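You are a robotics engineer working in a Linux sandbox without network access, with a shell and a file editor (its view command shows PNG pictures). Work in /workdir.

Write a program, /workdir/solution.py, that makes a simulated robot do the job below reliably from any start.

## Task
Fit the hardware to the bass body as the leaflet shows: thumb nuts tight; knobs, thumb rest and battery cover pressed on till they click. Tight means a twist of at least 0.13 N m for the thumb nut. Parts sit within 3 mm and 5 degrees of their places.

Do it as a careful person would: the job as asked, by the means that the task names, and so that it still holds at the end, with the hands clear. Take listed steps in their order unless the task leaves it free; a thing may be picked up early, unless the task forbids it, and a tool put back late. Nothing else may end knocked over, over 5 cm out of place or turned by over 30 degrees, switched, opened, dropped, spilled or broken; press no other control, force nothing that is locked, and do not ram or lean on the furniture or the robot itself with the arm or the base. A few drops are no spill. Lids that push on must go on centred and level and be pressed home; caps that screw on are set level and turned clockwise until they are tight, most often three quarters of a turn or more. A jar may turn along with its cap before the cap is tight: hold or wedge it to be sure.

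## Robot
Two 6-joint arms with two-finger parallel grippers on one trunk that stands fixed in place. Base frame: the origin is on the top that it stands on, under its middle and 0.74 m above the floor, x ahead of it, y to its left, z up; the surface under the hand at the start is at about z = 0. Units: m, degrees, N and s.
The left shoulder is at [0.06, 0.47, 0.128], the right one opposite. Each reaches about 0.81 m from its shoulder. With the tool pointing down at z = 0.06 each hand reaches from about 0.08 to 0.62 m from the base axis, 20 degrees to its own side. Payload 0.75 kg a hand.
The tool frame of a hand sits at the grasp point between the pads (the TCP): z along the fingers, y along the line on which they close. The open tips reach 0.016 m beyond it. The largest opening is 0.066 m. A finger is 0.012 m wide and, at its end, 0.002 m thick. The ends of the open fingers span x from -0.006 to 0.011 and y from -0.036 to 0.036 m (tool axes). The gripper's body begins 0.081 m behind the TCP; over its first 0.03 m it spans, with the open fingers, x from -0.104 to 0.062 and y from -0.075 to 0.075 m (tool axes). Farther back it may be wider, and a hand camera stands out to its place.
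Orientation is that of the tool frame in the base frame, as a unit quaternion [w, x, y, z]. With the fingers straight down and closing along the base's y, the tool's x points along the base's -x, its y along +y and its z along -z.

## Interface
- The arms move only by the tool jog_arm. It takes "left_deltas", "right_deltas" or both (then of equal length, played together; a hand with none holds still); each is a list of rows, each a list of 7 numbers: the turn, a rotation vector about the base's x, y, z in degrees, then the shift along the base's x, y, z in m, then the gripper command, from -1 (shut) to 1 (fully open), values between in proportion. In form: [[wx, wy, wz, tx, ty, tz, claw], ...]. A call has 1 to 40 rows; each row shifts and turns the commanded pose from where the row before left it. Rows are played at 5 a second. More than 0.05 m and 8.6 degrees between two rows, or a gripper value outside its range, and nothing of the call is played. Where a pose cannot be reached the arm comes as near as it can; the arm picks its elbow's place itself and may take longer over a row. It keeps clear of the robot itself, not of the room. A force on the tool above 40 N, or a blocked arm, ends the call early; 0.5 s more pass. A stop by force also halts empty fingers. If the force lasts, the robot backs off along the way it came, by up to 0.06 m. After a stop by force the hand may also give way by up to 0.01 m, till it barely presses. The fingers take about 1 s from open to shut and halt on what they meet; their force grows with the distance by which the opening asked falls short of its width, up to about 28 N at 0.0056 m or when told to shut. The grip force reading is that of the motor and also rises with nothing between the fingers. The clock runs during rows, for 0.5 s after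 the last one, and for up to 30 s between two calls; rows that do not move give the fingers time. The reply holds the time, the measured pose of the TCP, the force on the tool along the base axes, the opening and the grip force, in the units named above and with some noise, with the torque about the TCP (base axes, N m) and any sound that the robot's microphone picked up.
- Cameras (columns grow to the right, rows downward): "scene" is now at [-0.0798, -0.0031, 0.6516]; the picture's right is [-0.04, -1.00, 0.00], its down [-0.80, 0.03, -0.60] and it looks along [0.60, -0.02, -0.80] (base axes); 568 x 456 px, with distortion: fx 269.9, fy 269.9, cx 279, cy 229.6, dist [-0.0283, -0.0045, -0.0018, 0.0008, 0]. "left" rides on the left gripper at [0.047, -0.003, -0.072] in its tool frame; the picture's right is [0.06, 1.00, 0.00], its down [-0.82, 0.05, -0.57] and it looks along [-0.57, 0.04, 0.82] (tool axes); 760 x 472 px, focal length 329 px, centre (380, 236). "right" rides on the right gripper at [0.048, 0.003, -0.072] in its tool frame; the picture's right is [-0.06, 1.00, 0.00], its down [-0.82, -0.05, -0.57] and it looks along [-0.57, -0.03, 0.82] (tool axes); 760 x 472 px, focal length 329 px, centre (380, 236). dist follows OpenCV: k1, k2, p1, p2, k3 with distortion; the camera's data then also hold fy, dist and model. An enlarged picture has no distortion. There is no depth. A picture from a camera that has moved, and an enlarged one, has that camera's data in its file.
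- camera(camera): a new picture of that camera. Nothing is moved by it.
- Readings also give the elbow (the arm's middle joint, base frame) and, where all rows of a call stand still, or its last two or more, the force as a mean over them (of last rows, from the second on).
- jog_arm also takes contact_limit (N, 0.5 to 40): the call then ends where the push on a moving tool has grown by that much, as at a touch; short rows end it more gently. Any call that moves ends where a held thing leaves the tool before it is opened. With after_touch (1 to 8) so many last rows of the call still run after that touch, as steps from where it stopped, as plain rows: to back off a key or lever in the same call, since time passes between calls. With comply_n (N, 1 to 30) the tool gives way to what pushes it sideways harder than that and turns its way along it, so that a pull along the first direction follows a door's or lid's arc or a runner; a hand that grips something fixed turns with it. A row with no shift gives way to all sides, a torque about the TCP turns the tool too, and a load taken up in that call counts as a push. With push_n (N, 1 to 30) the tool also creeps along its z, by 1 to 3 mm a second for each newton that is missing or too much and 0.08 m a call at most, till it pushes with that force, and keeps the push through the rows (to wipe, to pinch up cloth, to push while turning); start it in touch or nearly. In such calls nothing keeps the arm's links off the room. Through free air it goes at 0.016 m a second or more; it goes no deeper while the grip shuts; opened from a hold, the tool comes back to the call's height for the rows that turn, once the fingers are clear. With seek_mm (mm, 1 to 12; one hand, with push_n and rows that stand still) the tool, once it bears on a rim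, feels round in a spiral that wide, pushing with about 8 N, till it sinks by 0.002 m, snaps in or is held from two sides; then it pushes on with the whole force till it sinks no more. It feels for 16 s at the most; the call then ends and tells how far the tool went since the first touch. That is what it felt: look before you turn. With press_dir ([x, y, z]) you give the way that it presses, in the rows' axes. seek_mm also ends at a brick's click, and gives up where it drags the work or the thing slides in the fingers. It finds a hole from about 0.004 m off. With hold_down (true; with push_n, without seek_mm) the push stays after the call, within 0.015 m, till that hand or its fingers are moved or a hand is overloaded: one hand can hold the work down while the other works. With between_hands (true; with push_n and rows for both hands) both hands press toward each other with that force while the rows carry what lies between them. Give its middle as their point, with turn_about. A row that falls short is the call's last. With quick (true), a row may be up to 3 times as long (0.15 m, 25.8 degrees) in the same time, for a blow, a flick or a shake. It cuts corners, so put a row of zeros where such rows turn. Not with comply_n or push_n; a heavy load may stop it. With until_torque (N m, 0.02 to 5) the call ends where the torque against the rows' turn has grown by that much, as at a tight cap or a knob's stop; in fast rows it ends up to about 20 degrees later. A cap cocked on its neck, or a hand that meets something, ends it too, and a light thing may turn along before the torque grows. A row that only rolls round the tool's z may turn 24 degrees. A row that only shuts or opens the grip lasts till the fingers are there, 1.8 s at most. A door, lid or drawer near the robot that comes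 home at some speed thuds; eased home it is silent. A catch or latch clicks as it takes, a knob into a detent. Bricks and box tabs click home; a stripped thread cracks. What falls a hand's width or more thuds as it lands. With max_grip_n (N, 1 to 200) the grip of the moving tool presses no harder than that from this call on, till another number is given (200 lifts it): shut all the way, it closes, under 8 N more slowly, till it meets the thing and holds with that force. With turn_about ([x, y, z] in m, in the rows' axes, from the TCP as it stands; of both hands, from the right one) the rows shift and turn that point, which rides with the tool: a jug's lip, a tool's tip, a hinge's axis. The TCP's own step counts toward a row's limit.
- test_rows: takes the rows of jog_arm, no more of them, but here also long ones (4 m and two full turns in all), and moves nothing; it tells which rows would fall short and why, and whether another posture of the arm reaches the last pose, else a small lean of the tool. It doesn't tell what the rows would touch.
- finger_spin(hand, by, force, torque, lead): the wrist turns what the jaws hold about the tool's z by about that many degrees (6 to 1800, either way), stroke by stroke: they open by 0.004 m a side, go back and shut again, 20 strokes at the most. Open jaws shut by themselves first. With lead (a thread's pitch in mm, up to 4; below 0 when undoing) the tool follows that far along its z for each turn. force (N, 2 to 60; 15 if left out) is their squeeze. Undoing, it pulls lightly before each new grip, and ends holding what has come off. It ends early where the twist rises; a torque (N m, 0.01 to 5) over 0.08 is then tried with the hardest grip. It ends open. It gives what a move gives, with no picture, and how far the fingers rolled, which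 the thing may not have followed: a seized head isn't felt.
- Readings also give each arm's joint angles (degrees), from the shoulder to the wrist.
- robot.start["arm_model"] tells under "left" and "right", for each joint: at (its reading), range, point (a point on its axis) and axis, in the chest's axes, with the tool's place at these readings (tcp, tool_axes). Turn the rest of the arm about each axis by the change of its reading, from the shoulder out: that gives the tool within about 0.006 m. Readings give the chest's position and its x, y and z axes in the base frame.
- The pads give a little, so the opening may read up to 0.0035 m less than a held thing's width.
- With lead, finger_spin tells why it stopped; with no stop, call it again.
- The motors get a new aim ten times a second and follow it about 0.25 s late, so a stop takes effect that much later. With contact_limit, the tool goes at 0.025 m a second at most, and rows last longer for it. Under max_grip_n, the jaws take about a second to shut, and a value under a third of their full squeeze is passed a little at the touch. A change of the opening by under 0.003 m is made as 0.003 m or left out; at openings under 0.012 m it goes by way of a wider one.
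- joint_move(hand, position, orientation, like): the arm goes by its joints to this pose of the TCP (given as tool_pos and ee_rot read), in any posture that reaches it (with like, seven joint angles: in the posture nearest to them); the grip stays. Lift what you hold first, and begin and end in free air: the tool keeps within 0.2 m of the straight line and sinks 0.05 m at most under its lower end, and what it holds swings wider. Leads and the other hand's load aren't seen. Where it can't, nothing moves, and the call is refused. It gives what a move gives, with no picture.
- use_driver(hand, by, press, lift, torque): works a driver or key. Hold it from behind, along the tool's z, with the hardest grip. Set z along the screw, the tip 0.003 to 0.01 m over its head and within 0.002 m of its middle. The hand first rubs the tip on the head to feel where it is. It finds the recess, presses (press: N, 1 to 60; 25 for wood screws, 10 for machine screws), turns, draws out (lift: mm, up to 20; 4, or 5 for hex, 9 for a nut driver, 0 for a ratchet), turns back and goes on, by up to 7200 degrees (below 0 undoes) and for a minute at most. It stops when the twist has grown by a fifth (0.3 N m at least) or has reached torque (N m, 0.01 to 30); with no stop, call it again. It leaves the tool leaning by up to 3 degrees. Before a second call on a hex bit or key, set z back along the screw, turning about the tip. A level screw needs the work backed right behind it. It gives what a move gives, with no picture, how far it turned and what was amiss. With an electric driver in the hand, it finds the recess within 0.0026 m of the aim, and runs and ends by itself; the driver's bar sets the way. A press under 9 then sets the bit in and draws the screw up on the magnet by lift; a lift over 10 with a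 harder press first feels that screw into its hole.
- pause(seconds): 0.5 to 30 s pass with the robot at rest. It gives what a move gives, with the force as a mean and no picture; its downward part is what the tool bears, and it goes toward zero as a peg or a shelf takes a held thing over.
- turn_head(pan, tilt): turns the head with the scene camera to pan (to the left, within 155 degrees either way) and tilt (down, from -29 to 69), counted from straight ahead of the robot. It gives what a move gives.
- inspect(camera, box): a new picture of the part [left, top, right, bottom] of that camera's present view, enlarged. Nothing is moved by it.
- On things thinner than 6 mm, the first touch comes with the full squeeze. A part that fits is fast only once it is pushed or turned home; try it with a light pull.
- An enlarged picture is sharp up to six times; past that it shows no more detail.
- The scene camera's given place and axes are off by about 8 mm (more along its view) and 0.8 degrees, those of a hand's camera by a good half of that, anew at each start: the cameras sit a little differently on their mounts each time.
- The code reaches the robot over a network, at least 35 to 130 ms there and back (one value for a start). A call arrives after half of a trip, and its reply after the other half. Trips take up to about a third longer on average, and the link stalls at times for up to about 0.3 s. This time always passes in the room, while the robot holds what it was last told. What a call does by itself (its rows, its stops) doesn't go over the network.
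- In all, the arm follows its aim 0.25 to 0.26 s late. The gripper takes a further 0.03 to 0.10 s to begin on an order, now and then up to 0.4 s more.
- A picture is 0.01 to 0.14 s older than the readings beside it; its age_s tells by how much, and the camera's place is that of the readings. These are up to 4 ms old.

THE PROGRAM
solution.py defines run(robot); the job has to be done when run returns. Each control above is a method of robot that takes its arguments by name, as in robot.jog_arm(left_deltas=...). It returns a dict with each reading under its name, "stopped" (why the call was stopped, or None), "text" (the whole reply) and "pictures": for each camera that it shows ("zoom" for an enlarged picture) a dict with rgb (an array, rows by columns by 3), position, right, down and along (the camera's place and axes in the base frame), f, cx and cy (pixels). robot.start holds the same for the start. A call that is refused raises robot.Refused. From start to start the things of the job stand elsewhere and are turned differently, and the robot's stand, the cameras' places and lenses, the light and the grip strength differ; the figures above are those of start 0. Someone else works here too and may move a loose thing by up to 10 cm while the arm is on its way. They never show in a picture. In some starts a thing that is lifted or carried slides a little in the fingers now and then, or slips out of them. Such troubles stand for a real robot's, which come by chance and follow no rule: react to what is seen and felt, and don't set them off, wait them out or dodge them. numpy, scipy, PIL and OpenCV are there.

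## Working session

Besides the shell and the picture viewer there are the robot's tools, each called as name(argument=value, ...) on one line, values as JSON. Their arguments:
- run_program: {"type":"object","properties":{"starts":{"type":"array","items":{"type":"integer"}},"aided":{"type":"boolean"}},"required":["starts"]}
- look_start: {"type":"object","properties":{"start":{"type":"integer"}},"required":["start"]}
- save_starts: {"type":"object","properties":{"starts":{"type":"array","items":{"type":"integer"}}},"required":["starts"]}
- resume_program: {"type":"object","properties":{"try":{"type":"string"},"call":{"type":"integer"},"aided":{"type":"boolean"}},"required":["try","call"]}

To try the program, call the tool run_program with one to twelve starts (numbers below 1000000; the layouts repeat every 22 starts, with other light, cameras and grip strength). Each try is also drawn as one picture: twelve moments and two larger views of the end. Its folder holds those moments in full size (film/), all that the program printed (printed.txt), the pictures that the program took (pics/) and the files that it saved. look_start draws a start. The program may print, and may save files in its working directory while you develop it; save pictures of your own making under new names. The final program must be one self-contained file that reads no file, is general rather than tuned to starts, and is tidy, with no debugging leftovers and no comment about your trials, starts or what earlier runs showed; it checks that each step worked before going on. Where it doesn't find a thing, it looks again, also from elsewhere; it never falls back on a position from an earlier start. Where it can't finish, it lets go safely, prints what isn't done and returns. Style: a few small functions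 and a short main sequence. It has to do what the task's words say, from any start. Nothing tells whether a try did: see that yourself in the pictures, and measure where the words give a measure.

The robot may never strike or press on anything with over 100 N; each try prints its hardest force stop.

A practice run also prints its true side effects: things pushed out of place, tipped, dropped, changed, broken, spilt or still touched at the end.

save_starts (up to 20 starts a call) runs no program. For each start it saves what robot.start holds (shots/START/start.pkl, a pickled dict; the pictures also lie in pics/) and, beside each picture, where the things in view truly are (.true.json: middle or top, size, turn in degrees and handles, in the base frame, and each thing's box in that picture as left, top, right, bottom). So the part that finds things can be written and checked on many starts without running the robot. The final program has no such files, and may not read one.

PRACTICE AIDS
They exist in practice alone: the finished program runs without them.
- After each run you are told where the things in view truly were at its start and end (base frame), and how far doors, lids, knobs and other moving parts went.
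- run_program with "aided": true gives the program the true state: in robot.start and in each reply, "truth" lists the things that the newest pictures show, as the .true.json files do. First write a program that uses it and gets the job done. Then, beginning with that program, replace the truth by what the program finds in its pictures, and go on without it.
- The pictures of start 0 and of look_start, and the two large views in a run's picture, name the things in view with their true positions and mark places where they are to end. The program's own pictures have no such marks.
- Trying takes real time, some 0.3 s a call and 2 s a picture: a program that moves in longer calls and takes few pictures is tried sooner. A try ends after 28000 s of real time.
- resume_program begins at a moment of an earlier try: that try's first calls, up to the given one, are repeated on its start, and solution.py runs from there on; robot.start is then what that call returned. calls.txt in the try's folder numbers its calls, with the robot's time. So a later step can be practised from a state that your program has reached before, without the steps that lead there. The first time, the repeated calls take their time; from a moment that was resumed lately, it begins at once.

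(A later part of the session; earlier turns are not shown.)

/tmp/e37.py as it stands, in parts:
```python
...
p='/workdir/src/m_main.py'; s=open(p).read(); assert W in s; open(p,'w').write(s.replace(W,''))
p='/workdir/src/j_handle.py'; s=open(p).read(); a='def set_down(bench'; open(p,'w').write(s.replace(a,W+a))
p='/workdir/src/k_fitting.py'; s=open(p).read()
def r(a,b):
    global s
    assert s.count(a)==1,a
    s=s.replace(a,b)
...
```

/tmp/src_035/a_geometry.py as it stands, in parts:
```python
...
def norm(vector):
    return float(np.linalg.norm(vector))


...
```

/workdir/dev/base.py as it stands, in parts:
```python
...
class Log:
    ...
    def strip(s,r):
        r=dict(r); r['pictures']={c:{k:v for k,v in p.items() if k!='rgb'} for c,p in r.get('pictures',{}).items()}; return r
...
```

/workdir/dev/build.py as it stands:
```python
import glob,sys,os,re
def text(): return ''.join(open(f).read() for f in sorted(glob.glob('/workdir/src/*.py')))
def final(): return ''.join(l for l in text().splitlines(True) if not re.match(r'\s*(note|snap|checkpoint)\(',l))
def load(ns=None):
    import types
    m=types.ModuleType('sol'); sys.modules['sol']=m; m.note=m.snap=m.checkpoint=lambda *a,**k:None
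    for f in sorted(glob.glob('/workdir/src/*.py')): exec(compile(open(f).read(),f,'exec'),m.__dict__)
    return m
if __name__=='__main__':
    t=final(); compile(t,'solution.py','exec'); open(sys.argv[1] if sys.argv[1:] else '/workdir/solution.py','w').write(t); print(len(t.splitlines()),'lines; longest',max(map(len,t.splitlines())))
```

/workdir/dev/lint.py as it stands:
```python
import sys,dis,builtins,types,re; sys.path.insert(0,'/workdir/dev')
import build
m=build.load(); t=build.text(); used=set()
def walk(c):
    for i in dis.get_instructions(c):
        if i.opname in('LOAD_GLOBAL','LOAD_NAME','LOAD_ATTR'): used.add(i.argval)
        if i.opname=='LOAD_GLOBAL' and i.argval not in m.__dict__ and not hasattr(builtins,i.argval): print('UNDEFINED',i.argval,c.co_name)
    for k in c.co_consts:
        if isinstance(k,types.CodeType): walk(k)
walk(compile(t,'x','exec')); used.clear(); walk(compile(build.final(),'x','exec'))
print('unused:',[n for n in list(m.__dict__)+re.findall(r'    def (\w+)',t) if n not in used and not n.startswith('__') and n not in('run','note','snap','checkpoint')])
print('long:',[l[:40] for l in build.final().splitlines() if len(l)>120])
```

```bash
cd /workdir; python3 dev/lint.py; python3 dev/build.py; rm -rf /tmp/src_037; cp -r src /tmp/src_037; cp solution.py /tmp/solution_037.py; python3 -c "import ast;ast.parse(open('solution.py').read())"; sed -n '/^def regrip/,/^def run_down/p' solution.py
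```

```text
unused: ['misses', 'crease', 'shortfall', 'misses', 'headroom']
long: []
2415 lines; longest 120
def regrip(bench, arm, part, place, roll, axis):
    """Turns the open fingers back round the nut and shuts them again; returns False if they stray or catch."""
    body, _ = bench.sight_body(arm)
    seat = (bench.body if body is None else body) @ place
    goal = nut_grip(seat, part.foot, axis)

    def headroom():
        swept = bench.body @ place @ inverse(seat) @ arm.tool @ part.kind.turns
        return bench.relief(part).above(carry(swept, finger_points(NUT_OPENING))).min()

    for _ in range(2):
        if headroom() < 0.5:
            arm.set_opening(NUT_OPENING)
            arm.glide(pose_of(arm.tool[:3, :3], goal + UP), 4)
            arm.relax()
    if headroom() < 0.5 or norm(goal[:2] - arm.tool[:2, 3]) > 3.5:
        return False
    arm.claw = NUT_OPENING
    if arm.roll(roll, FAST_ROLL if headroom() > 5 else SLOW_ROLL, 3, until_torque=SNUG_TORQUE):
        return False
    for _ in range(4):
        miss = goal - arm.tool[:3, 3]
        near = norm(miss[:2]) < 3.5 and -3.5 < miss[2] < 6
        arm.claw = 0 if near else NUT_OPENING
        arm.play([np.r_[0.5 * np.cross(arm.tool[:3, 2], axis), 0.6 * miss]] + [np.zeros(6)] * 4)
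        if near:
            return grips_nut(arm)
    return False


def stroke(arm, part, last, **options):
    """Turns the gripped nut on till the last joint is at an angle; returns whether it has come to bear."""
    roll = arm.read[5]
    free = part.foot > 0.6 + (last - roll) / (2 * np.pi) * NUT_PITCH
    snug = arm.roll(last, FAST_ROLL if free else SLOW_ROLL, until_torque=SNUG_TORQUE, max_grip_n=18 if free else 200,
                    **options)
    part.foot -= (arm.read[5] - roll) / (2 * np.pi) * NUT_PITCH
    return snug


def run_down(bench, arm, part, place):
```

run_program(starts=[114,136,140,162,121,143,107,129,78,100,124,146])

```text
start 114: the program ran to its end; ended at 1779 s after 909 calls; force stops 0; side effects: none; picture: runs/037_start114/film.png
truly, at the start (base frame, m): bass body middle [0.298, -0.005, 0.028], turned -3.0 degrees; pickup middle [0.541, 0.418, 0.014], turned 111.0 degrees; pickup middle [0.308, 0.29, 0.014], turned -135.0 degrees; preamp module middle [0.349, 0.202, 0.009], turned -163.0 degrees; block battery middle [0.281, 0.438, 0.009], turned -114.0 degrees; bridge plate middle [0.457, -0.282, 0.006], turned 92.0 degrees; saddle middle [0.353, -0.48, 0.009], turned 75.0 degrees; saddle middle [0.151, -0.222, 0.009], turned -117.0 degrees; saddle middle [0.206, -0.242, 0.009], turned -85.0 degrees; saddle middle [0.535, -0.352, 0.009], turned 13.0 degrees; control plate middle [0.227, -0.413, 0.016], turned -109.0 degrees; battery cover middle [0.607, 0.256, 0.006], turned -82.0 degrees; thumb rest middle [0.15, 0.249, 0.008], turned -159.0 degrees; dome knob middle [0.414, 0.358, 0.009], turned -59.0 degrees; dome knob middle [0.552, 0.321, 0.009], turned -28.0 degrees; dome knob middle [0.4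, 0.45, 0.009], turned -120.0 degrees
truly, at the end (base frame, m): bass body middle [0.294, -0.004, 0.028], turned -3.0 degrees; pickup middle [0.345, -0.002, 0.04], turned -3.0 degrees; pickup middle [0.261, 0.001, 0.04], turned 177.0 degrees; bridge plate middle [0.437, -0.007, 0.046], turned 177.0 degrees; saddle middle [0.439, 0.021, 0.053], turned 177.0 degrees; saddle middle [0.438, 0.003, 0.053], turned -3.0 degrees; saddle middle [0.436, -0.035, 0.053], turned -3.0 degrees; saddle middle [0.437, -0.016, 0.053], turned -4.0 degrees; control plate middle [0.378, -0.104, 0.044], turned 177.0 degrees; battery cover middle [0.364, 0.095, 0.043], turned 177.0 degrees; thumb rest middle [0.279, 0.071, 0.048], turned 177.0 degrees; dome knob middle [0.34, -0.103, 0.059], turned -62.0 degrees; dome knob middle [0.378, -0.104, 0.059], turned -91.0 degrees; dome knob middle [0.416, -0.106, 0.059], turned -123.0 degrees; thumb nut middle [0.44, 0.051, 0.053], turned 124.0 degrees; thumb nut middle [0.306, -0.101, 0.056], turned 57.0 degrees
Trying again with the preamp: the preamp is not where it was
The thumb nut is tight at 0.24 N m.
The thumb nut is tight at 0.25 N m.
The thumb nut is tight at 0.22 N m.
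The thumb nut is tight at 0.22 N m.
The knob has clicked.
The knob has clicked.
The knob has clicked.
The thumb rest has clicked.
The battery cover has clicked.
All parts are fitted.

start 136: the program ran to its end; ended at 1933 s after 933 calls; force stops 0; side effects: none; picture: runs/037_start136/film.png
truly, at the start (base frame, m): bass body middle [0.298, -0.005, 0.028], turned -3.0 degrees; pickup middle [0.541, 0.418, 0.014], turned 111.0 degrees; pickup middle [0.308, 0.289, 0.014], turned -135.0 degrees; preamp module middle [0.349, 0.202, 0.009], turned -163.0 degrees; block battery middle [0.282, 0.438, 0.009], turned -114.0 degrees; bridge plate middle [0.457, -0.282, 0.006], turned 92.0 degrees; saddle middle [0.353, -0.48, 0.009], turned 75.0 degrees; saddle middle [0.151, -0.222, 0.009], turned -117.0 degrees; saddle middle [0.206, -0.242, 0.009], turned -85.0 degrees; saddle middle [0.535, -0.353, 0.009], turned 13.0 degrees; control plate middle [0.227, -0.413, 0.016], turned -109.0 degrees; battery cover middle [0.607, 0.256, 0.006], turned -82.0 degrees; thumb rest middle [0.151, 0.249, 0.008], turned -159.0 degrees; dome knob middle [0.414, 0.358, 0.009], turned -59.0 degrees; dome knob middle [0.552, 0.321, 0.009], turned -28.0 degrees; dome knob middle [0.4, 0.45, 0.009], turned -120.0 degrees
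truly, at the end (base frame, m): bass body middle [0.295, -0.006, 0.028], turned -3.0 degrees; pickup middle [0.347, -0.004, 0.04], turned -3.0 degrees; pickup middle [0.262, 0.0, 0.04], turned 177.0 degrees; bridge plate middle [0.438, -0.009, 0.046], turned 177.0 degrees; saddle middle [0.44, 0.019, 0.053], turned 177.0 degrees; saddle middle [0.438, 0.001, 0.053], turned -4.0 degrees; saddle middle [0.437, -0.037, 0.053], turned -5.0 degrees; saddle middle [0.438, -0.018, 0.053], turned -3.0 degrees; control plate middle [0.379, -0.107, 0.044], turned 177.0 degrees; battery cover middle [0.365, 0.093, 0.043], turned 177.0 degrees; thumb rest middle [0.28, 0.07, 0.048], turned 177.0 degrees; dome knob middle [0.341, -0.104, 0.059], turned -63.0 degrees; dome knob middle [0.379, -0.107, 0.059], turned -92.0 degrees; dome knob middle [0.417, -0.109, 0.059], turned -123.0 degrees; thumb nut middle [0.441, 0.049, 0.053], turned 124.0 degrees; thumb nut middle [0.306, -0.103, 0.056], turned 56.0 degrees
The thumb nut is tight at 0.23 N m.
The thumb nut is tight at 0.23 N m.
The thumb nut is tight at 0.24 N m.
The thumb nut is tight at 0.22 N m.
The knob has clicked.
The knob has clicked.
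The knob has clicked.
The thumb rest has clicked.
The battery cover has clicked.
All parts are fitted.

start 140: the program ran to its end; ended at 2182 s after 1031 calls; force stops 0; side effects: none; picture: runs/037_start140/film.png
truly, at the start (base frame, m): bass body middle [0.277, -0.024, 0.028], turned -3.0 degrees; pickup middle [0.25, 0.465, 0.014], turned 106.0 degrees; pickup middle [0.255, 0.282, 0.014], turned -59.0 degrees; preamp module middle [0.526, 0.2, 0.009], turned -170.0 degrees; block battery middle [0.427, 0.358, 0.009], turned -29.0 degrees; bridge plate middle [0.4, -0.318, 0.006], turned -83.0 degrees; saddle middle [0.428, -0.411, 0.009], turned 87.0 degrees; saddle middle [0.501, -0.479, 0.009], turned 41.0 degrees; saddle middle [0.439, -0.502, 0.009], turned -52.0 degrees; saddle middle [0.573, -0.366, 0.009], turned 102.0 degrees; control plate middle [0.226, -0.384, 0.016], turned 149.0 degrees; battery cover middle [0.457, 0.285, 0.006], turned 69.0 degrees; thumb rest middle [0.374, 0.234, 0.008], turned 30.0 degrees; dome knob middle [0.551, 0.282, 0.009], turned 28.0 degrees; dome knob middle [0.395, 0.448, 0.009], turned 140.0 degrees; thumb nut middle [0.506, -0.524, 0.008], turned -86.0 degrees
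truly, at the end (base frame, m): bass body middle [0.274, -0.025, 0.028], turned -4.0 degrees; pickup middle [0.326, -0.024, 0.04], turned -4.0 degrees; pickup middle [0.241, -0.019, 0.04], turned 177.0 degrees; bridge plate middle [0.417, -0.03, 0.046], turned -4.0 degrees; saddle middle [0.416, -0.039, 0.053], turned 176.0 degrees; saddle middle [0.418, -0.02, 0.053], turned 176.0 degrees; saddle middle [0.419, -0.001, 0.053], turned -4.0 degrees; saddle middle [0.415, -0.058, 0.053], turned 176.0 degrees; control plate middle [0.357, -0.127, 0.044], turned 176.0 degrees; battery cover middle [0.345, 0.073, 0.043], turned 176.0 degrees; thumb rest middle [0.26, 0.05, 0.048], turned -4.0 degrees; dome knob middle [0.395, -0.129, 0.059], turned -150.0 degrees; dome knob middle [0.319, -0.125, 0.059], turned 27.0 degrees; dome knob middle [0.357, -0.127, 0.059], turned 139.0 degrees; thumb nut middle [0.421, 0.028, 0.053], turned 69.0 degrees; thumb nut middle [0.429, -0.132, 0.056], turned 51.0 degrees
The thumb nut is tight at 0.22 N m.
The thumb nut is tight at 0.25 N m.
The thumb nut is tight at 0.24 N m.
The thumb nut is tight at 0.23 N m.
The knob has clicked.
The knob has clicked.
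The knob has clicked.
The thumb rest has clicked.
The battery cover has clicked.
All parts are fitted.

start 162: the program ran to its end; ended at 1983 s after 957 calls; force stops 0; side effects: none; picture: runs/037_start162/film.png
truly, at the start (base frame, m): bass body middle [0.277, -0.024, 0.028], turned -3.0 degrees; pickup middle [0.25, 0.465, 0.014], turned 106.0 degrees; pickup middle [0.255, 0.282, 0.014], turned -59.0 degrees; preamp module middle [0.526, 0.2, 0.009], turned -170.0 degrees; block battery middle [0.427, 0.358, 0.009], turned -29.0 degrees; bridge plate middle [0.4, -0.318, 0.006], turned -83.0 degrees; saddle middle [0.428, -0.411, 0.009], turned 87.0 degrees; saddle middle [0.501, -0.479, 0.009], turned 41.0 degrees; saddle middle [0.439, -0.502, 0.009], turned -52.0 degrees; saddle middle [0.573, -0.366, 0.009], turned 102.0 degrees; control plate middle [0.226, -0.384, 0.016], turned 149.0 degrees; battery cover middle [0.457, 0.285, 0.006], turned 69.0 degrees; thumb rest middle [0.374, 0.234, 0.008], turned 30.0 degrees; dome knob middle [0.647, 0.412, 0.009], turned 61.0 degrees; dome knob middle [0.551, 0.282, 0.009], turned 28.0 degrees; dome knob middle [0.395, 0.448, 0.009], turned 140.0 degrees
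truly, at the end (base frame, m): bass body middle [0.274, -0.026, 0.028], turned -3.0 degrees; pickup middle [0.325, -0.024, 0.04], turned -3.0 degrees; pickup middle [0.241, -0.02, 0.04], turned 177.0 degrees; bridge plate middle [0.416, -0.03, 0.046], turned -3.0 degrees; saddle middle [0.416, -0.039, 0.053], turned 176.0 degrees; saddle middle [0.417, -0.02, 0.053], turned 176.0 degrees; saddle middle [0.418, -0.002, 0.053], turned -4.0 degrees; saddle middle [0.414, -0.059, 0.053], turned 177.0 degrees; control plate middle [0.357, -0.127, 0.044], turned 177.0 degrees; battery cover middle [0.345, 0.073, 0.043], turned 177.0 degrees; thumb rest middle [0.259, 0.05, 0.048], turned -3.0 degrees; dome knob middle [0.395, -0.129, 0.059], turned -149.0 degrees; dome knob middle [0.319, -0.125, 0.059], turned 28.0 degrees; dome knob middle [0.357, -0.127, 0.059], turned 140.0 degrees; thumb nut middle [0.42, 0.028, 0.053], turned 138.0 degrees; thumb nut middle [0.429, -0.131, 0.056], turned 54.0 degrees
The thumb nut is tight at 0.23 N m.
The thumb nut is tight at 0.22 N m.
The thumb nut is tight at 0.25 N m.
The thumb nut is tight at 0.23 N m.
The knob has clicked.
The knob has clicked.
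The knob has clicked.
The thumb rest has clicked.
The battery cover has clicked.
All parts are fitted.

start 121: the program ran to its end; ended at 2015 s after 999 calls; force stops 0; side effects: none; picture: runs/037_start121/film.png
truly, at the start (base frame, m): bass body middle [0.287, 0.023, 0.028], turned 0.0 degrees; pickup middle [0.373, 0.241, 0.014], turned 149.0 degrees; pickup middle [0.382, 0.399, 0.014], turned 173.0 degrees; preamp module middle [0.216, 0.293, 0.009], turned -35.0 degrees; block battery middle [0.556, 0.237, 0.009], turned -17.0 degrees; bridge plate middle [0.419, -0.186, 0.006], turned -80.0 degrees; saddle middle [0.38, -0.468, 0.009], turned 60.0 degrees; saddle middle [0.146, -0.349, 0.009], turned -73.0 degrees; saddle middle [0.528, -0.514, 0.009], turned -101.0 degrees; saddle middle [0.394, -0.307, 0.009], turned -143.0 degrees; control plate middle [0.144, -0.23, 0.016], turned -173.0 degrees; battery cover middle [0.573, 0.336, 0.006], turned 50.0 degrees; thumb rest middle [0.481, 0.317, 0.008], turned 89.0 degrees; dome knob middle [0.467, 0.245, 0.009], turned 168.0 degrees; dome knob middle [0.538, 0.423, 0.009], turned -122.0 degrees; dome knob middle [0.671, 0.238, 0.009], turned 133.0 degrees
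truly, at the end (base frame, m): bass body middle [0.281, 0.019, 0.028], turned 0.0 degrees; pickup middle [0.246, 0.024, 0.04], turned 180.0 degrees; pickup middle [0.332, 0.023, 0.04], turned 180.0 degrees; bridge plate middle [0.424, 0.024, 0.046], turned 0.0 degrees; saddle middle [0.424, 0.034, 0.053], turned 0.0 degrees; saddle middle [0.424, 0.014, 0.053], turned -180.0 degrees; saddle middle [0.424, 0.052, 0.053], turned 180.0 degrees; saddle middle [0.423, -0.004, 0.053], turned 0.0 degrees; control plate middle [0.37, -0.077, 0.044], turned 180.0 degrees; battery cover middle [0.346, 0.122, 0.043], turned 0.0 degrees; thumb rest middle [0.262, 0.094, 0.048], turned 179.0 degrees; dome knob middle [0.332, -0.077, 0.059], turned -72.0 degrees; dome knob middle [0.408, -0.077, 0.059], turned -122.0 degrees; dome knob middle [0.37, -0.077, 0.059], turned 12.0 degrees; thumb nut middle [0.442, -0.078, 0.056], turned 152.0 degrees; thumb nut middle [0.298, -0.077, 0.056], turned 29.0 degrees
The thumb nut is tight at 0.27 N m.
The thumb nut is tight at 0.23 N m.
Trying again with the thumb nut: the hand does not get there
The thumb nut is tight at 0.24 N m.
The thumb nut is tight at 0.23 N m.
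Trying again with the saddle: the saddle is not where it was
The knob has clicked.
The knob has clicked.
The knob has clicked.
The thumb rest has clicked.
The battery cover has clicked.
All parts are fitted.

start 143: the program ran to its end; ended at 2218 s after 1076 calls; force stops 0; side effects: none; picture: runs/037_start143/film.png
truly, at the start (base frame, m): bass body middle [0.287, 0.023, 0.028], turned 0.0 degrees; pickup middle [0.373, 0.241, 0.014], turned 149.0 degrees; pickup middle [0.382, 0.399, 0.014], turned 173.0 degrees; preamp module middle [0.216, 0.293, 0.009], turned -35.0 degrees; block battery middle [0.556, 0.237, 0.009], turned -17.0 degrees; bridge plate middle [0.419, -0.186, 0.006], turned -80.0 degrees; saddle middle [0.379, -0.468, 0.009], turned 60.0 degrees; saddle middle [0.146, -0.349, 0.009], turned -73.0 degrees; saddle middle [0.528, -0.514, 0.009], turned -101.0 degrees; saddle middle [0.394, -0.307, 0.009], turned -143.0 degrees; control plate middle [0.144, -0.23, 0.016], turned -173.0 degrees; battery cover middle [0.573, 0.336, 0.006], turned 50.0 degrees; thumb rest middle [0.481, 0.317, 0.008], turned 89.0 degrees; dome knob middle [0.467, 0.245, 0.009], turned 168.0 degrees; dome knob middle [0.538, 0.423, 0.009], turned -122.0 degrees; dome knob middle [0.671, 0.238, 0.009], turned 133.0 degrees
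truly, at the end (base frame, m): bass body middle [0.285, 0.021, 0.028], turned -1.0 degrees; pickup middle [0.251, 0.026, 0.04], turned 179.0 degrees; pickup middle [0.337, 0.024, 0.04], turned 179.0 degrees; bridge plate middle [0.429, 0.024, 0.046], turned -1.0 degrees; saddle middle [0.429, 0.033, 0.053], turned -1.0 degrees; saddle middle [0.429, 0.014, 0.053], turned 179.0 degrees; saddle middle [0.429, 0.052, 0.053], turned 179.0 degrees; saddle middle [0.428, -0.005, 0.053], turned 179.0 degrees; control plate middle [0.373, -0.077, 0.044], turned 179.0 degrees; battery cover middle [0.352, 0.122, 0.043], turned -1.0 degrees; thumb rest middle [0.268, 0.095, 0.048], turned 179.0 degrees; dome knob middle [0.335, -0.077, 0.059], turned -73.0 degrees; dome knob middle [0.411, -0.078, 0.059], turned -121.0 degrees; dome knob middle [0.373, -0.077, 0.059], turned -178.0 degrees; thumb nut middle [0.445, -0.078, 0.056], turned 151.0 degrees; thumb nut middle [0.301, -0.076, 0.056], turned 28.0 degrees
Trying again with the preamp: stopped in row 8 (left hand): the held thing left the tool; the commanded pose is now the measured one
Trying again with the pickup: stopped in row 10 (left hand): the held thing left the tool; the commanded pose is now the measured one
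Trying again with the pickup: stopped in row 7 (right hand): the held thing left the tool; the commanded pose is now the measured one
Trying again with the bridge plate: the body is not where it was
The thumb nut is tight at 0.24 N m.
The thumb nut is tight at 0.24 N m.
The thumb nut is tight at 0.23 N m.
The thumb nut is tight at 0.22 N m.
Trying again with the saddle: the saddle is not where it was
The knob has clicked.
The knob has clicked.
The knob has clicked.
The thumb rest has clicked.
The battery cover has clicked.
All parts are fitted.

start 107: the program ran to its end; ended at 2223 s after 1085 calls; force stops 0; side effects: none; picture: runs/037_start107/film.png
truly, at the start (base frame, m): bass body middle [0.289, -0.063, 0.028], turned -1.0 degrees; pickup middle [0.4, 0.237, 0.014], turned -117.0 degrees; pickup middle [0.254, 0.362, 0.014], turned -21.0 degrees; preamp module middle [0.498, 0.31, 0.009], turned -159.0 degrees; block battery middle [0.557, 0.385, 0.009], turned 12.0 degrees; bridge plate middle [0.322, -0.59, 0.006], turned -87.0 degrees; saddle middle [0.17, -0.415, 0.009], turned -74.0 degrees; saddle middle [0.463, -0.325, 0.009], turned -156.0 degrees; saddle middle [0.465, -0.256, 0.009], turned -114.0 degrees; saddle middle [0.652, -0.288, 0.009], turned 93.0 degrees; control plate middle [0.316, -0.324, 0.016], turned -172.0 degrees; battery cover middle [0.394, 0.397, 0.006], turned -12.0 degrees; thumb rest middle [0.57, 0.292, 0.008], turned -86.0 degrees; dome knob middle [0.293, 0.127, 0.009], turned 136.0 degrees; dome knob middle [0.44, 0.138, 0.009], turned -155.0 degrees; dome knob middle [0.325, 0.342, 0.009], turned 25.0 degrees
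truly, at the end (base frame, m): bass body middle [0.289, -0.065, 0.028], turned -3.0 degrees; pickup middle [0.255, -0.059, 0.04], turned 177.0 degrees; pickup middle [0.34, -0.064, 0.04], turned 177.0 degrees; bridge plate middle [0.432, -0.07, 0.046], turned 176.0 degrees; saddle middle [0.434, -0.042, 0.053], turned 176.0 degrees; saddle middle [0.431, -0.079, 0.053], turned -4.0 degrees; saddle middle [0.43, -0.098, 0.053], turned -4.0 degrees; saddle middle [0.432, -0.061, 0.053], turned 176.0 degrees; control plate middle [0.372, -0.167, 0.044], turned 176.0 degrees; battery cover middle [0.36, 0.033, 0.043], turned -3.0 degrees; thumb rest middle [0.275, 0.01, 0.048], turned 176.0 degrees; dome knob middle [0.334, -0.164, 0.059], turned -16.0 degrees; dome knob middle [0.372, -0.167, 0.059], turned 176.0 degrees; dome knob middle [0.41, -0.169, 0.059], turned -158.0 degrees; thumb nut middle [0.428, -0.128, 0.053], turned 176.0 degrees; thumb nut middle [0.3, -0.163, 0.056], turned 158.0 degrees
Trying again with the preamp: stopped in row 4 (left hand): the held thing left the tool; the commanded pose is now the measured one
The thumb nut is tight at 0.23 N m.
The thumb nut is tight at 0.30 N m.
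The thumb nut is tight at 0.24 N m.
The thumb nut is tight at 0.28 N m.
Trying again with the saddle: the hand does not get there
Trying again with the saddle: the hand does not get there
Trying again with the saddle: the hand does not get there
The knob has clicked.
The knob has clicked.
The knob has clicked.
The thumb rest has clicked.
The battery cover has clicked.
All parts are fitted.

start 129: the program ran to its end; ended at 2232 s after 1053 calls; force stops 0; side effects: none; picture: runs/037_start129/film.png
truly, at the start (base frame, m): bass body middle [0.289, -0.063, 0.028], turned -1.0 degrees; pickup middle [0.4, 0.237, 0.014], turned -117.0 degrees; pickup middle [0.254, 0.362, 0.014], turned -21.0 degrees; preamp module middle [0.498, 0.31, 0.009], turned -159.0 degrees; block battery middle [0.557, 0.385, 0.009], turned 12.0 degrees; bridge plate middle [0.322, -0.589, 0.006], turned -87.0 degrees; saddle middle [0.17, -0.415, 0.009], turned -74.0 degrees; saddle middle [0.464, -0.325, 0.009], turned -156.0 degrees; saddle middle [0.465, -0.256, 0.009], turned -114.0 degrees; saddle middle [0.652, -0.288, 0.009], turned 93.0 degrees; control plate middle [0.317, -0.324, 0.016], turned -172.0 degrees; battery cover middle [0.394, 0.397, 0.006], turned -12.0 degrees; thumb rest middle [0.569, 0.292, 0.008], turned -86.0 degrees; dome knob middle [0.292, 0.127, 0.009], turned 136.0 degrees; dome knob middle [0.44, 0.138, 0.009], turned -155.0 degrees; dome knob middle [0.325, 0.342, 0.009], turned 25.0 degrees
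truly, at the end (base frame, m): bass body middle [0.286, -0.065, 0.028], turned -3.0 degrees; pickup middle [0.253, -0.06, 0.04], turned 177.0 degrees; pickup middle [0.338, -0.064, 0.04], turned 178.0 degrees; bridge plate middle [0.43, -0.067, 0.046], turned 177.0 degrees; saddle middle [0.431, -0.039, 0.053], turned 177.0 degrees; saddle middle [0.429, -0.077, 0.053], turned 177.0 degrees; saddle middle [0.429, -0.095, 0.053], turned -3.0 degrees; saddle middle [0.43, -0.058, 0.053], turned 177.0 degrees; control plate middle [0.371, -0.166, 0.044], turned 177.0 degrees; battery cover middle [0.356, 0.034, 0.043], turned -3.0 degrees; thumb rest middle [0.271, 0.01, 0.048], turned 177.0 degrees; dome knob middle [0.333, -0.164, 0.059], turned -46.0 degrees; dome knob middle [0.371, -0.166, 0.059], turned 177.0 degrees; dome knob middle [0.409, -0.168, 0.059], turned -157.0 degrees; thumb nut middle [0.427, -0.125, 0.053], turned 179.0 degrees; thumb nut middle [0.299, -0.163, 0.056], turned 153.0 degrees
The thumb nut is tight at 0.23 N m.
The thumb nut is tight at 0.24 N m.
The thumb nut is tight at 0.22 N m.
The thumb nut is tight at 0.22 N m.
Trying again with the saddle: the hand does not get there
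Trying again with the saddle: the hand does not get there
Trying again with the saddle: the hand does not get there
The knob has clicked.
The knob has clicked.
The knob has clicked.
The thumb rest has clicked.
The battery cover has clicked.
All parts are fitted.

start 78: the program ran to its end; ended at 1798 s after 907 calls; force stops 0; side effects: none; picture: runs/037_start78/film.png
truly, at the start (base frame, m): bass body middle [0.297, -0.011, 0.028], turned -177.0 degrees; pickup middle [0.656, 0.265, 0.014], turned -4.0 degrees; pickup middle [0.242, 0.344, 0.014], turned -153.0 degrees; preamp module middle [0.522, 0.277, 0.009], turned 16.0 degrees; block battery middle [0.445, 0.441, 0.009], turned -174.0 degrees; bridge plate middle [0.356, -0.314, 0.006], turned 96.0 degrees; saddle middle [0.506, -0.53, 0.009], turned -87.0 degrees; saddle middle [0.529, -0.403, 0.009], turned -104.0 degrees; saddle middle [0.341, -0.416, 0.009], turned -97.0 degrees; saddle middle [0.556, -0.49, 0.009], turned 178.0 degrees; control plate middle [0.639, -0.438, 0.016], turned -99.0 degrees; battery cover middle [0.291, 0.201, 0.006], turned 163.0 degrees; thumb rest middle [0.343, 0.317, 0.008], turned -94.0 degrees; dome knob middle [0.448, 0.215, 0.009], turned -51.0 degrees; dome knob middle [0.392, 0.262, 0.009], turned 72.0 degrees; dome knob middle [0.543, 0.337, 0.009], turned 47.0 degrees
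truly, at the end (base frame, m): bass body middle [0.292, -0.014, 0.028], turned -174.0 degrees; pickup middle [0.242, -0.024, 0.04], turned 6.0 degrees; pickup middle [0.326, -0.016, 0.04], turned -174.0 degrees; block battery middle [0.237, -0.123, 0.027], turned -174.0 degrees; bridge plate middle [0.151, -0.033, 0.046], turned -174.0 degrees; saddle middle [0.152, -0.042, 0.053], turned 6.0 degrees; saddle middle [0.15, -0.024, 0.053], turned 6.0 degrees; saddle middle [0.147, -0.004, 0.053], turned -174.0 degrees; saddle middle [0.153, -0.061, 0.053], turned -174.0 degrees; control plate middle [0.194, 0.073, 0.044], turned 5.0 degrees; battery cover middle [0.238, -0.123, 0.043], turned -175.0 degrees; thumb rest middle [0.318, -0.086, 0.048], turned -174.0 degrees; dome knob middle [0.194, 0.073, 0.059], turned 166.0 degrees; dome knob middle [0.232, 0.076, 0.059], turned -72.0 degrees; dome knob middle [0.156, 0.069, 0.059], turned -68.0 degrees; thumb nut middle [0.156, -0.091, 0.053], turned 89.0 degrees
The thumb nut is tight at 0.22 N m.
The thumb nut is tight at 0.23 N m.
The thumb nut is tight at 0.24 N m.
The thumb nut is tight at 0.23 N m.
The knob has clicked.
The knob has clicked.
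The knob has clicked.
The thumb rest has clicked.
Trying again with the battery cover: the battery cover lies otherwise than was thought
The battery cover has clicked.
All parts are fitted.

start 100: the program ran to its end; ended at 2177 s after 1058 calls; force stops 1, the hardest at 40 N; side effects: none; picture: runs/037_start100/film.png
truly, at the start (base frame, m): bass body middle [0.297, -0.011, 0.028], turned -177.0 degrees; pickup middle [0.656, 0.265, 0.014], turned -4.0 degrees; pickup middle [0.242, 0.344, 0.014], turned -153.0 degrees; preamp module middle [0.522, 0.277, 0.009], turned 16.0 degrees; block battery middle [0.445, 0.441, 0.009], turned -174.0 degrees; bridge plate middle [0.356, -0.314, 0.006], turned 96.0 degrees; saddle middle [0.506, -0.53, 0.009], turned -87.0 degrees; saddle middle [0.529, -0.403, 0.009], turned -104.0 degrees; saddle middle [0.341, -0.416, 0.009], turned -97.0 degrees; saddle middle [0.555, -0.49, 0.009], turned 178.0 degrees; control plate middle [0.639, -0.439, 0.016], turned -99.0 degrees; battery cover middle [0.291, 0.201, 0.006], turned 163.0 degrees; thumb rest middle [0.343, 0.317, 0.008], turned -94.0 degrees; dome knob middle [0.448, 0.214, 0.009], turned -51.0 degrees; dome knob middle [0.392, 0.262, 0.009], turned 72.0 degrees; dome knob middle [0.543, 0.337, 0.009], turned 47.0 degrees
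truly, at the end (base frame, m): bass body middle [0.29, -0.015, 0.028], turned -174.0 degrees; pickup middle [0.241, -0.025, 0.04], turned 6.0 degrees; pickup middle [0.325, -0.016, 0.04], turned -174.0 degrees; bridge plate middle [0.149, -0.035, 0.046], turned -174.0 degrees; saddle middle [0.15, -0.044, 0.053], turned 6.0 degrees; saddle middle [0.148, -0.025, 0.053], turned 6.0 degrees; saddle middle [0.145, -0.006, 0.053], turned -174.0 degrees; saddle middle [0.152, -0.063, 0.053], turned 6.0 degrees; control plate middle [0.191, 0.071, 0.044], turned 6.0 degrees; battery cover middle [0.237, -0.124, 0.043], turned 6.0 degrees; thumb rest middle [0.317, -0.087, 0.048], turned -174.0 degrees; dome knob middle [0.191, 0.071, 0.059], turned 167.0 degrees; dome knob middle [0.229, 0.075, 0.059], turned -71.0 degrees; dome knob middle [0.153, 0.067, 0.059], turned 23.0 degrees; thumb nut middle [0.155, -0.093, 0.053], turned 119.0 degrees; thumb nut middle [0.12, 0.063, 0.056], turned 44.0 degrees
The thumb nut is tight at 0.25 N m.
The thumb nut is tight at 0.27 N m.
The thumb nut is tight at 0.24 N m.
Trying again with the thumb nut: stopped in row 5 (right hand): the force on the tool passed its limit at 40 N (the readings are from after the stop); the commanded pose is now the measured one
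The thumb nut is tight at 0.26 N m.
The knob has clicked.
The knob has clicked.
The knob has clicked.
The thumb rest has clicked.
The battery cover has clicked.
All parts are fitted.

start 124: the program ran to its end; ended at 1839 s after 915 calls; force stops 0; side effects: none; picture: runs/037_start124/film.png
truly, at the start (base frame, m): bass body middle [0.287, 0.022, 0.028], turned -171.0 degrees; pickup middle [0.397, 0.24, 0.014], turned -99.0 degrees; pickup middle [0.344, 0.417, 0.014], turned -64.0 degrees; preamp module middle [0.336, 0.323, 0.009], turned 25.0 degrees; block battery middle [0.245, 0.326, 0.009], turned -52.0 degrees; bridge plate middle [0.379, -0.293, 0.006], turned -158.0 degrees; saddle middle [0.548, -0.437, 0.009], turned -148.0 degrees; saddle middle [0.533, -0.343, 0.009], turned -66.0 degrees; saddle middle [0.581, -0.388, 0.009], turned -164.0 degrees; saddle middle [0.3, -0.184, 0.009], turned -117.0 degrees; control plate middle [0.259, -0.401, 0.016], turned 63.0 degrees; battery cover middle [0.556, 0.445, 0.006], turned 55.0 degrees; thumb rest middle [0.617, 0.254, 0.008], turned -46.0 degrees; dome knob middle [0.526, 0.227, 0.009], turned -27.0 degrees; dome knob middle [0.495, 0.36, 0.009], turned -157.0 degrees; dome knob middle [0.499, 0.285, 0.009], turned -132.0 degrees
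truly, at the end (base frame, m): bass body middle [0.28, 0.028, 0.028], turned -169.0 degrees; pickup middle [0.314, 0.029, 0.04], turned -169.0 degrees; pickup middle [0.231, 0.014, 0.04], turned -169.0 degrees; bridge plate middle [0.14, -0.003, 0.046], turned -169.0 degrees; saddle middle [0.145, -0.031, 0.053], turned 11.0 degrees; saddle middle [0.138, 0.006, 0.053], turned 11.0 degrees; saddle middle [0.142, -0.013, 0.053], turned 11.0 degrees; saddle middle [0.135, 0.024, 0.053], turned -169.0 degrees; control plate middle [0.174, 0.106, 0.044], turned -169.0 degrees; battery cover middle [0.235, -0.085, 0.043], turned 11.0 degrees; thumb rest middle [0.312, -0.042, 0.048], turned 11.0 degrees; dome knob middle [0.212, 0.113, 0.059], turned -167.0 degrees; dome knob middle [0.137, 0.099, 0.059], turned 95.0 degrees; dome knob middle [0.174, 0.106, 0.059], turned 107.0 degrees; thumb nut middle [0.245, 0.12, 0.056], turned 165.0 degrees; thumb nut middle [0.129, 0.054, 0.053], turned 99.0 degrees
Trying again with the battery: the battery is not where it was
The thumb nut is tight at 0.24 N m.
The thumb nut is tight at 0.28 N m.
The thumb nut is tight at 0.22 N m.
The thumb nut is tight at 0.24 N m.
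The knob has clicked.
The knob has clicked.
The knob has clicked.
The thumb rest has clicked.
The battery cover has clicked.
All parts are fitted.

start 146: the program ran to its end; ended at 1948 s after 928 calls; force stops 0; side effects: none; picture: runs/037_start146/film.png
truly, at the start (base frame, m): bass body middle [0.287, 0.022, 0.028], turned -171.0 degrees; pickup middle [0.397, 0.24, 0.014], turned -99.0 degrees; pickup middle [0.344, 0.417, 0.014], turned -64.0 degrees; preamp module middle [0.336, 0.323, 0.009], turned 25.0 degrees; block battery middle [0.245, 0.326, 0.009], turned -52.0 degrees; bridge plate middle [0.379, -0.293, 0.006], turned -158.0 degrees; saddle middle [0.548, -0.437, 0.009], turned -148.0 degrees; saddle middle [0.533, -0.343, 0.009], turned -66.0 degrees; saddle middle [0.581, -0.388, 0.009], turned -164.0 degrees; saddle middle [0.3, -0.184, 0.009], turned -117.0 degrees; control plate middle [0.259, -0.401, 0.016], turned 63.0 degrees; battery cover middle [0.556, 0.445, 0.006], turned 55.0 degrees; thumb rest middle [0.617, 0.254, 0.008], turned -46.0 degrees; dome knob middle [0.526, 0.227, 0.009], turned -27.0 degrees; dome knob middle [0.495, 0.36, 0.009], turned -157.0 degrees; dome knob middle [0.499, 0.285, 0.009], turned -132.0 degrees
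truly, at the end (base frame, m): bass body middle [0.282, 0.017, 0.028], turned -168.0 degrees; pickup middle [0.316, 0.02, 0.04], turned -168.0 degrees; pickup middle [0.233, 0.002, 0.04], turned -168.0 degrees; block battery middle [0.239, -0.096, 0.027], turned -168.0 degrees; bridge plate middle [0.143, -0.017, 0.046], turned -168.0 degrees; saddle middle [0.149, -0.044, 0.053], turned 12.0 degrees; saddle middle [0.141, -0.007, 0.053], turned 11.0 degrees; saddle middle [0.145, -0.025, 0.053], turned 12.0 degrees; saddle middle [0.137, 0.011, 0.053], turned -168.0 degrees; control plate middle [0.174, 0.093, 0.044], turned -168.0 degrees; battery cover middle [0.239, -0.096, 0.043], turned 12.0 degrees; thumb rest middle [0.316, -0.052, 0.048], turned 12.0 degrees; dome knob middle [0.211, 0.101, 0.059], turned -167.0 degrees; dome knob middle [0.137, 0.085, 0.059], turned -174.0 degrees; dome knob middle [0.174, 0.093, 0.059], turned 119.0 degrees; thumb nut middle [0.245, 0.108, 0.056], turned 166.0 degrees
The thumb nut is tight at 0.27 N m.
The thumb nut is tight at 0.25 N m.
The thumb nut is tight at 0.24 N m.
The thumb nut is tight at 0.27 N m.
The knob has clicked.
The knob has clicked.
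The knob has clicked.
Trying again with the thumb rest: the hand does not get there
The thumb rest has clicked.
The battery cover has clicked.
All parts are fitted.
```

```bash
cd /workdir; ls runs/037_start114 runs/037_start114/film; ls /tmp/*.py | head -80 | tr '\n' ' '; python3 -c "
import cv2; print(cv2.imread('runs/037_start114/film.png').shape)"
```

```text
runs/037_start114:
calls.txt
film
film.png
pics
printed.txt
solution.py

runs/037_start114/film:
00_0s.png
01_58s.png
02_112s.png
03_188s.png
04_267s.png
05_421s.png
06_587s.png
07_864s.png
08_1011s.png
09_1254s.png
10_1471s.png
11_1779s.png
/tmp/all.py /tmp/an36.py /tmp/cp.py /tmp/dev_wrapper.py /tmp/dev_wrapper_036.py /tmp/drop.py /tmp/e.py /tmp/e1.py /tmp/e2.py /tmp/e3.py /tmp/e37.py /tmp/eye.py /tmp/ff.py /tmp/ff2.py /tmp/final.py /tmp/final_test.py /tmp/fitnut.py /tmp/full.py /tmp/kn.py /tmp/lay.py /tmp/mix.py /tmp/mont.py /tmp/solution_033.py /tmp/solution_035.py /tmp/solution_037.py /tmp/t1.py /tmp/t2.py /tmp/t3.py /tmp/t34.py /tmp/t4.py /tmp/t5.py /tmp/t_again.py /tmp/texam2.py /tmp/tflip.py /tmp/tmark.py /tmp/v.py /tmp/wob.py (1000, 1280, 3)
```

View /workdir/runs/037_start100/film.png

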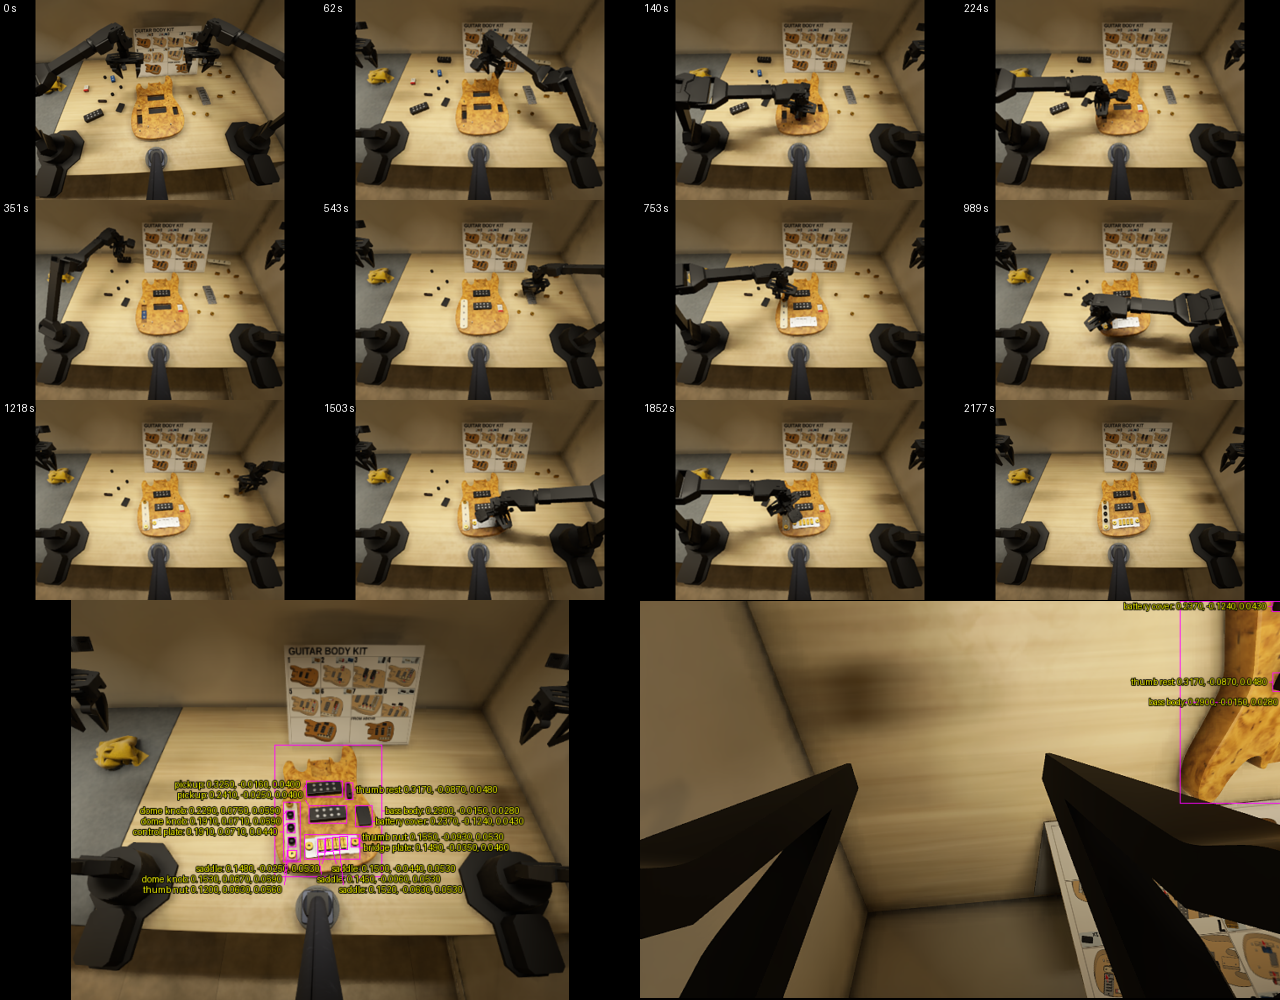

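```bash
cd /workdir; cat > /tmp/ends.py <<'E'
import cv2,glob,numpy as np,sys
ims=[]
for d in sorted(glob.glob('runs/%s_start*'%sys.argv[1])):
    im=cv2.imread(sorted(glob.glob(d+'/film/*.png'))[-1]); h,w=im.shape[:2]
    c=im[int(.33*h):int(.76*h),int(.33*w):int(.70*w)]
    c=cv2.resize(c,(400,373),interpolation=cv2.INTER_CUBIC); cv2.putText(c,d.split('start')[1],(4,20),0,0.7,(0,255,0),2); ims.append(c)
while len(ims)%4: ims.append(ims[0]*0)
cv2.imwrite('/tmp/ends.png',np.vstack([np.hstack(ims[i:i+4]) for i in range(0,len(ims),4)]))
E
python3 /tmp/ends.py 037
cat > /tmp/chk.py <<'E'
import numpy as np,sys
from scipy.optimize import least_squares
PL={'p':[(0,0,40),(85,0,40)],'b':[(177,0,46)],'s':[(177,y,53) for y in(-28.5,-9.5,9.5,28.5)],'c':[(123,-101,44)],'v':[(99,98,43)],'r':[(15,70,48)],'k':[(123+x,-101,59) for x in(-38,0,38)],'n':[(51,-101,56),(195,-101,56),(177,-58,53),(177,58,53)],'t':[(99,98,27.5)]}
for line in open(sys.argv[1]):
    name,body,*items=[x.split() for x in line.strip().split(';')]
    bx,by,yaw=map(float,body); R=lambda a:np.array([[np.cos(a),-np.sin(a)],[np.sin(a),np.cos(a)]])
    o=np.array([bx,by])-R(np.radians(yaw))@[34,-4]
    def res(v): return np.array([min(([*(R(v[2]).T@(np.array(i[1:3],float)-v[:2])-p[:2]),float(i[3])-p[2]] for p in PL[i[0]]),key=np.linalg.norm) for i in items])
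    v=least_squares(lambda v:res(v)[:,:2].ravel(),[*o,np.radians(yaw)]).x; r=res(v)
    ya=[abs((float(i[4])-np.degrees(v[2])+90)%180-90) for i in items if i[0] not in 'kn']
    print(name[0],len(items),'xy %.1f z %.1f yaw %.1f'%(np.linalg.norm(r[:,:2],axis=1).max(),abs(r[:,2]).max(),max(ya)),'origin',np.round(v[:2]-o,1))
E
cat > /tmp/e037.txt <<'E'
114;294 -4 -3;p 345 -2 40 -3;p 261 1 40 177;b 437 -7 46 177;s 439 21 53 177;s 438 3 53 -3;s 436 -35 53 -3;s 437 -16 53 -4;c 378 -104 44 177;v 364 95 43 177;r 279 71 48 177;k 340 -103 59;k 378 -104 59;k 416 -106 59;n 440 51 53;n 306 -101 56
136;295 -6 -3;p 347 -4 40 -3;p 262 0 40 177;b 438 -9 46 177;s 440 19 53 177;s 438 1 53 -4;s 437 -37 53 -5;s 438 -18 53 -3;c 379 -107 44 177;v 365 93 43 177;r 280 70 48 177;k 341 -104 59;k 379 -107 59;k 417 -109 59;n 441 49 53;n 306 -103 56
140;274 -25 -4;p 326 -24 40 -4;p 241 -19 40 177;b 417 -30 46 -4;s 416 -39 53 176;s 418 -20 53 176;s 419 -1 53 -4;s 415 -58 53 176;c 357 -127 44 176;v 345 73 43 176;r 260 50 48 -4;k 395 -129 59;k 319 -125 59;k 357 -127 59;n 421 28 53;n 429 -132 56
162;274 -26 -3;p 325 -24 40 -3;p 241 -20 40 177;b 416 -30 46 -3;s 416 -39 53 176;s 417 -20 53 176;s 418 -2 53 -4;s 414 -59 53 177;c 357 -127 44 177;v 345 73 43 177;r 259 50 48 -3;k 395 -129 59;k 319 -125 59;k 357 -127 59;n 420 28 53;n 429 -131 56
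121;281 19 0;p 246 24 40 180;p 332 23 40 180;b 424 24 46 0;s 424 34 53 0;s 424 14 53 -180;s 424 52 53 180;s 423 -4 53 0;c 370 -77 44 180;v 346 122 43 0;r 262 94 48 179;k 332 -77 59;k 408 -77 59;k 370 -77 59;n 442 -78 56;n 298 -77 56
143;285 21 -1;p 251 26 40 179;p 337 24 40 179;b 429 24 46 -1;s 429 33 53 -1;s 429 14 53 179;s 429 52 53 179;s 428 -5 53 179;c 373 -77 44 179;v 352 122 43 -1;r 268 95 48 179;k 335 -77 59;k 411 -78 59;k 373 -77 59;n 445 -78 56;n 301 -76 56
107;289 -65 -3;p 255 -59 40 177;p 340 -64 40 177;b 432 -70 46 176;s 434 -42 53 176;s 431 -79 53 -4;s 430 -98 53 -4;s 432 -61 53 176;c 372 -167 44 176;v 360 33 43 -3;r 275 10 48 176;k 334 -164 59;k 372 -167 59;k 410 -169 59;n 428 -128 53;n 300 -163 56
129;286 -65 -3;p 253 -60 40 177;p 338 -64 40 178;b 430 -67 46 177;s 431 -39 53 177;s 429 -77 53 177;s 429 -95 53 -3;s 430 -58 53 177;c 371 -166 44 177;v 356 34 43 -3;r 271 10 48 177;k 333 -164 59;k 371 -166 59;k 409 -168 59;n 427 -125 53;n 299 -163 56
78;292 -14 -174;p 242 -24 40 6;p 326 -16 40 -174;t 237 -123 27 -174;b 151 -33 46 -174;s 152 -42 53 6;s 150 -24 53 6;s 147 -4 53 -174;s 153 -61 53 -174;c 194 73 44 5;v 238 -123 43 -175;r 318 -86 48 -174;k 194 73 59;k 232 76 59;k 156 69 59;n 156 -91 53
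100;290 -15 -174;p 241 -25 40 6;p 325 -16 40 -174;b 149 -35 46 -174;s 150 -44 53 6;s 148 -25 53 6;s 145 -6 53 -174;s 152 -63 53 6;c 191 71 44 6;v 237 -124 43 6;r 317 -87 48 -174;k 191 71 59;k 229 75 59;k 153 67 59;n 155 -93 53;n 120 63 56
124;280 28 -169;p 314 29 40 -169;p 231 14 40 -169;b 140 -3 46 -169;s 145 -31 53 11;s 138 6 53 11;s 142 -13 53 11;s 135 24 53 -169;c 174 106 44 -169;v 235 -85 43 11;r 312 -42 48 11;k 212 113 59;k 137 99 59;k 174 106 59;n 245 120 56;n 129 54 53
146;282 17 -168;p 316 20 40 -168;p 233 2 40 -168;t 239 -96 27 -168;b 143 -17 46 -168;s 149 -44 53 12;s 141 -7 53 11;s 145 -25 53 12;s 137 11 53 -168;c 174 93 44 -168;v 239 -96 43 12;r 316 -52 48 12;k 211 101 59;k 137 85 59;k 174 93 59;n 245 108 56
E
python3 /tmp/chk.py /tmp/e037.txt
```

```text
114 15 xy 1.3 z 0.0 yaw 1.1 origin [0.2 0.4]
136 15 xy 1.0 z 0.0 yaw 2.0 origin [0.2 0.8]
140 15 xy 0.6 z 0.0 yaw 0.5 origin [ 0.2 -0.1]
162 15 xy 1.3 z 0.0 yaw 0.6 origin [-0.3  0.9]
121 15 xy 1.1 z 0.0 yaw 1.0 origin [-0.1  0.9]
143 15 xy 0.9 z 0.0 yaw 0.2 origin [0.5 0.1]
107 15 xy 0.9 z 0.0 yaw 0.6 origin [0.  0.4]
129 15 xy 1.1 z 0.0 yaw 0.5 origin [ 0.6 -0.3]
78 15 xy 0.9 z 0.5 yaw 0.6 origin [ 0.2 -1.1]
100 15 xy 0.9 z 0.0 yaw 0.3 origin [ 0.4 -0.3]
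124 15 xy 0.8 z 0.0 yaw 0.3 origin [-0.2 -1. ]
146 15 xy 1.1 z 0.5 yaw 1.0 origin [-0.3 -0. ]
```

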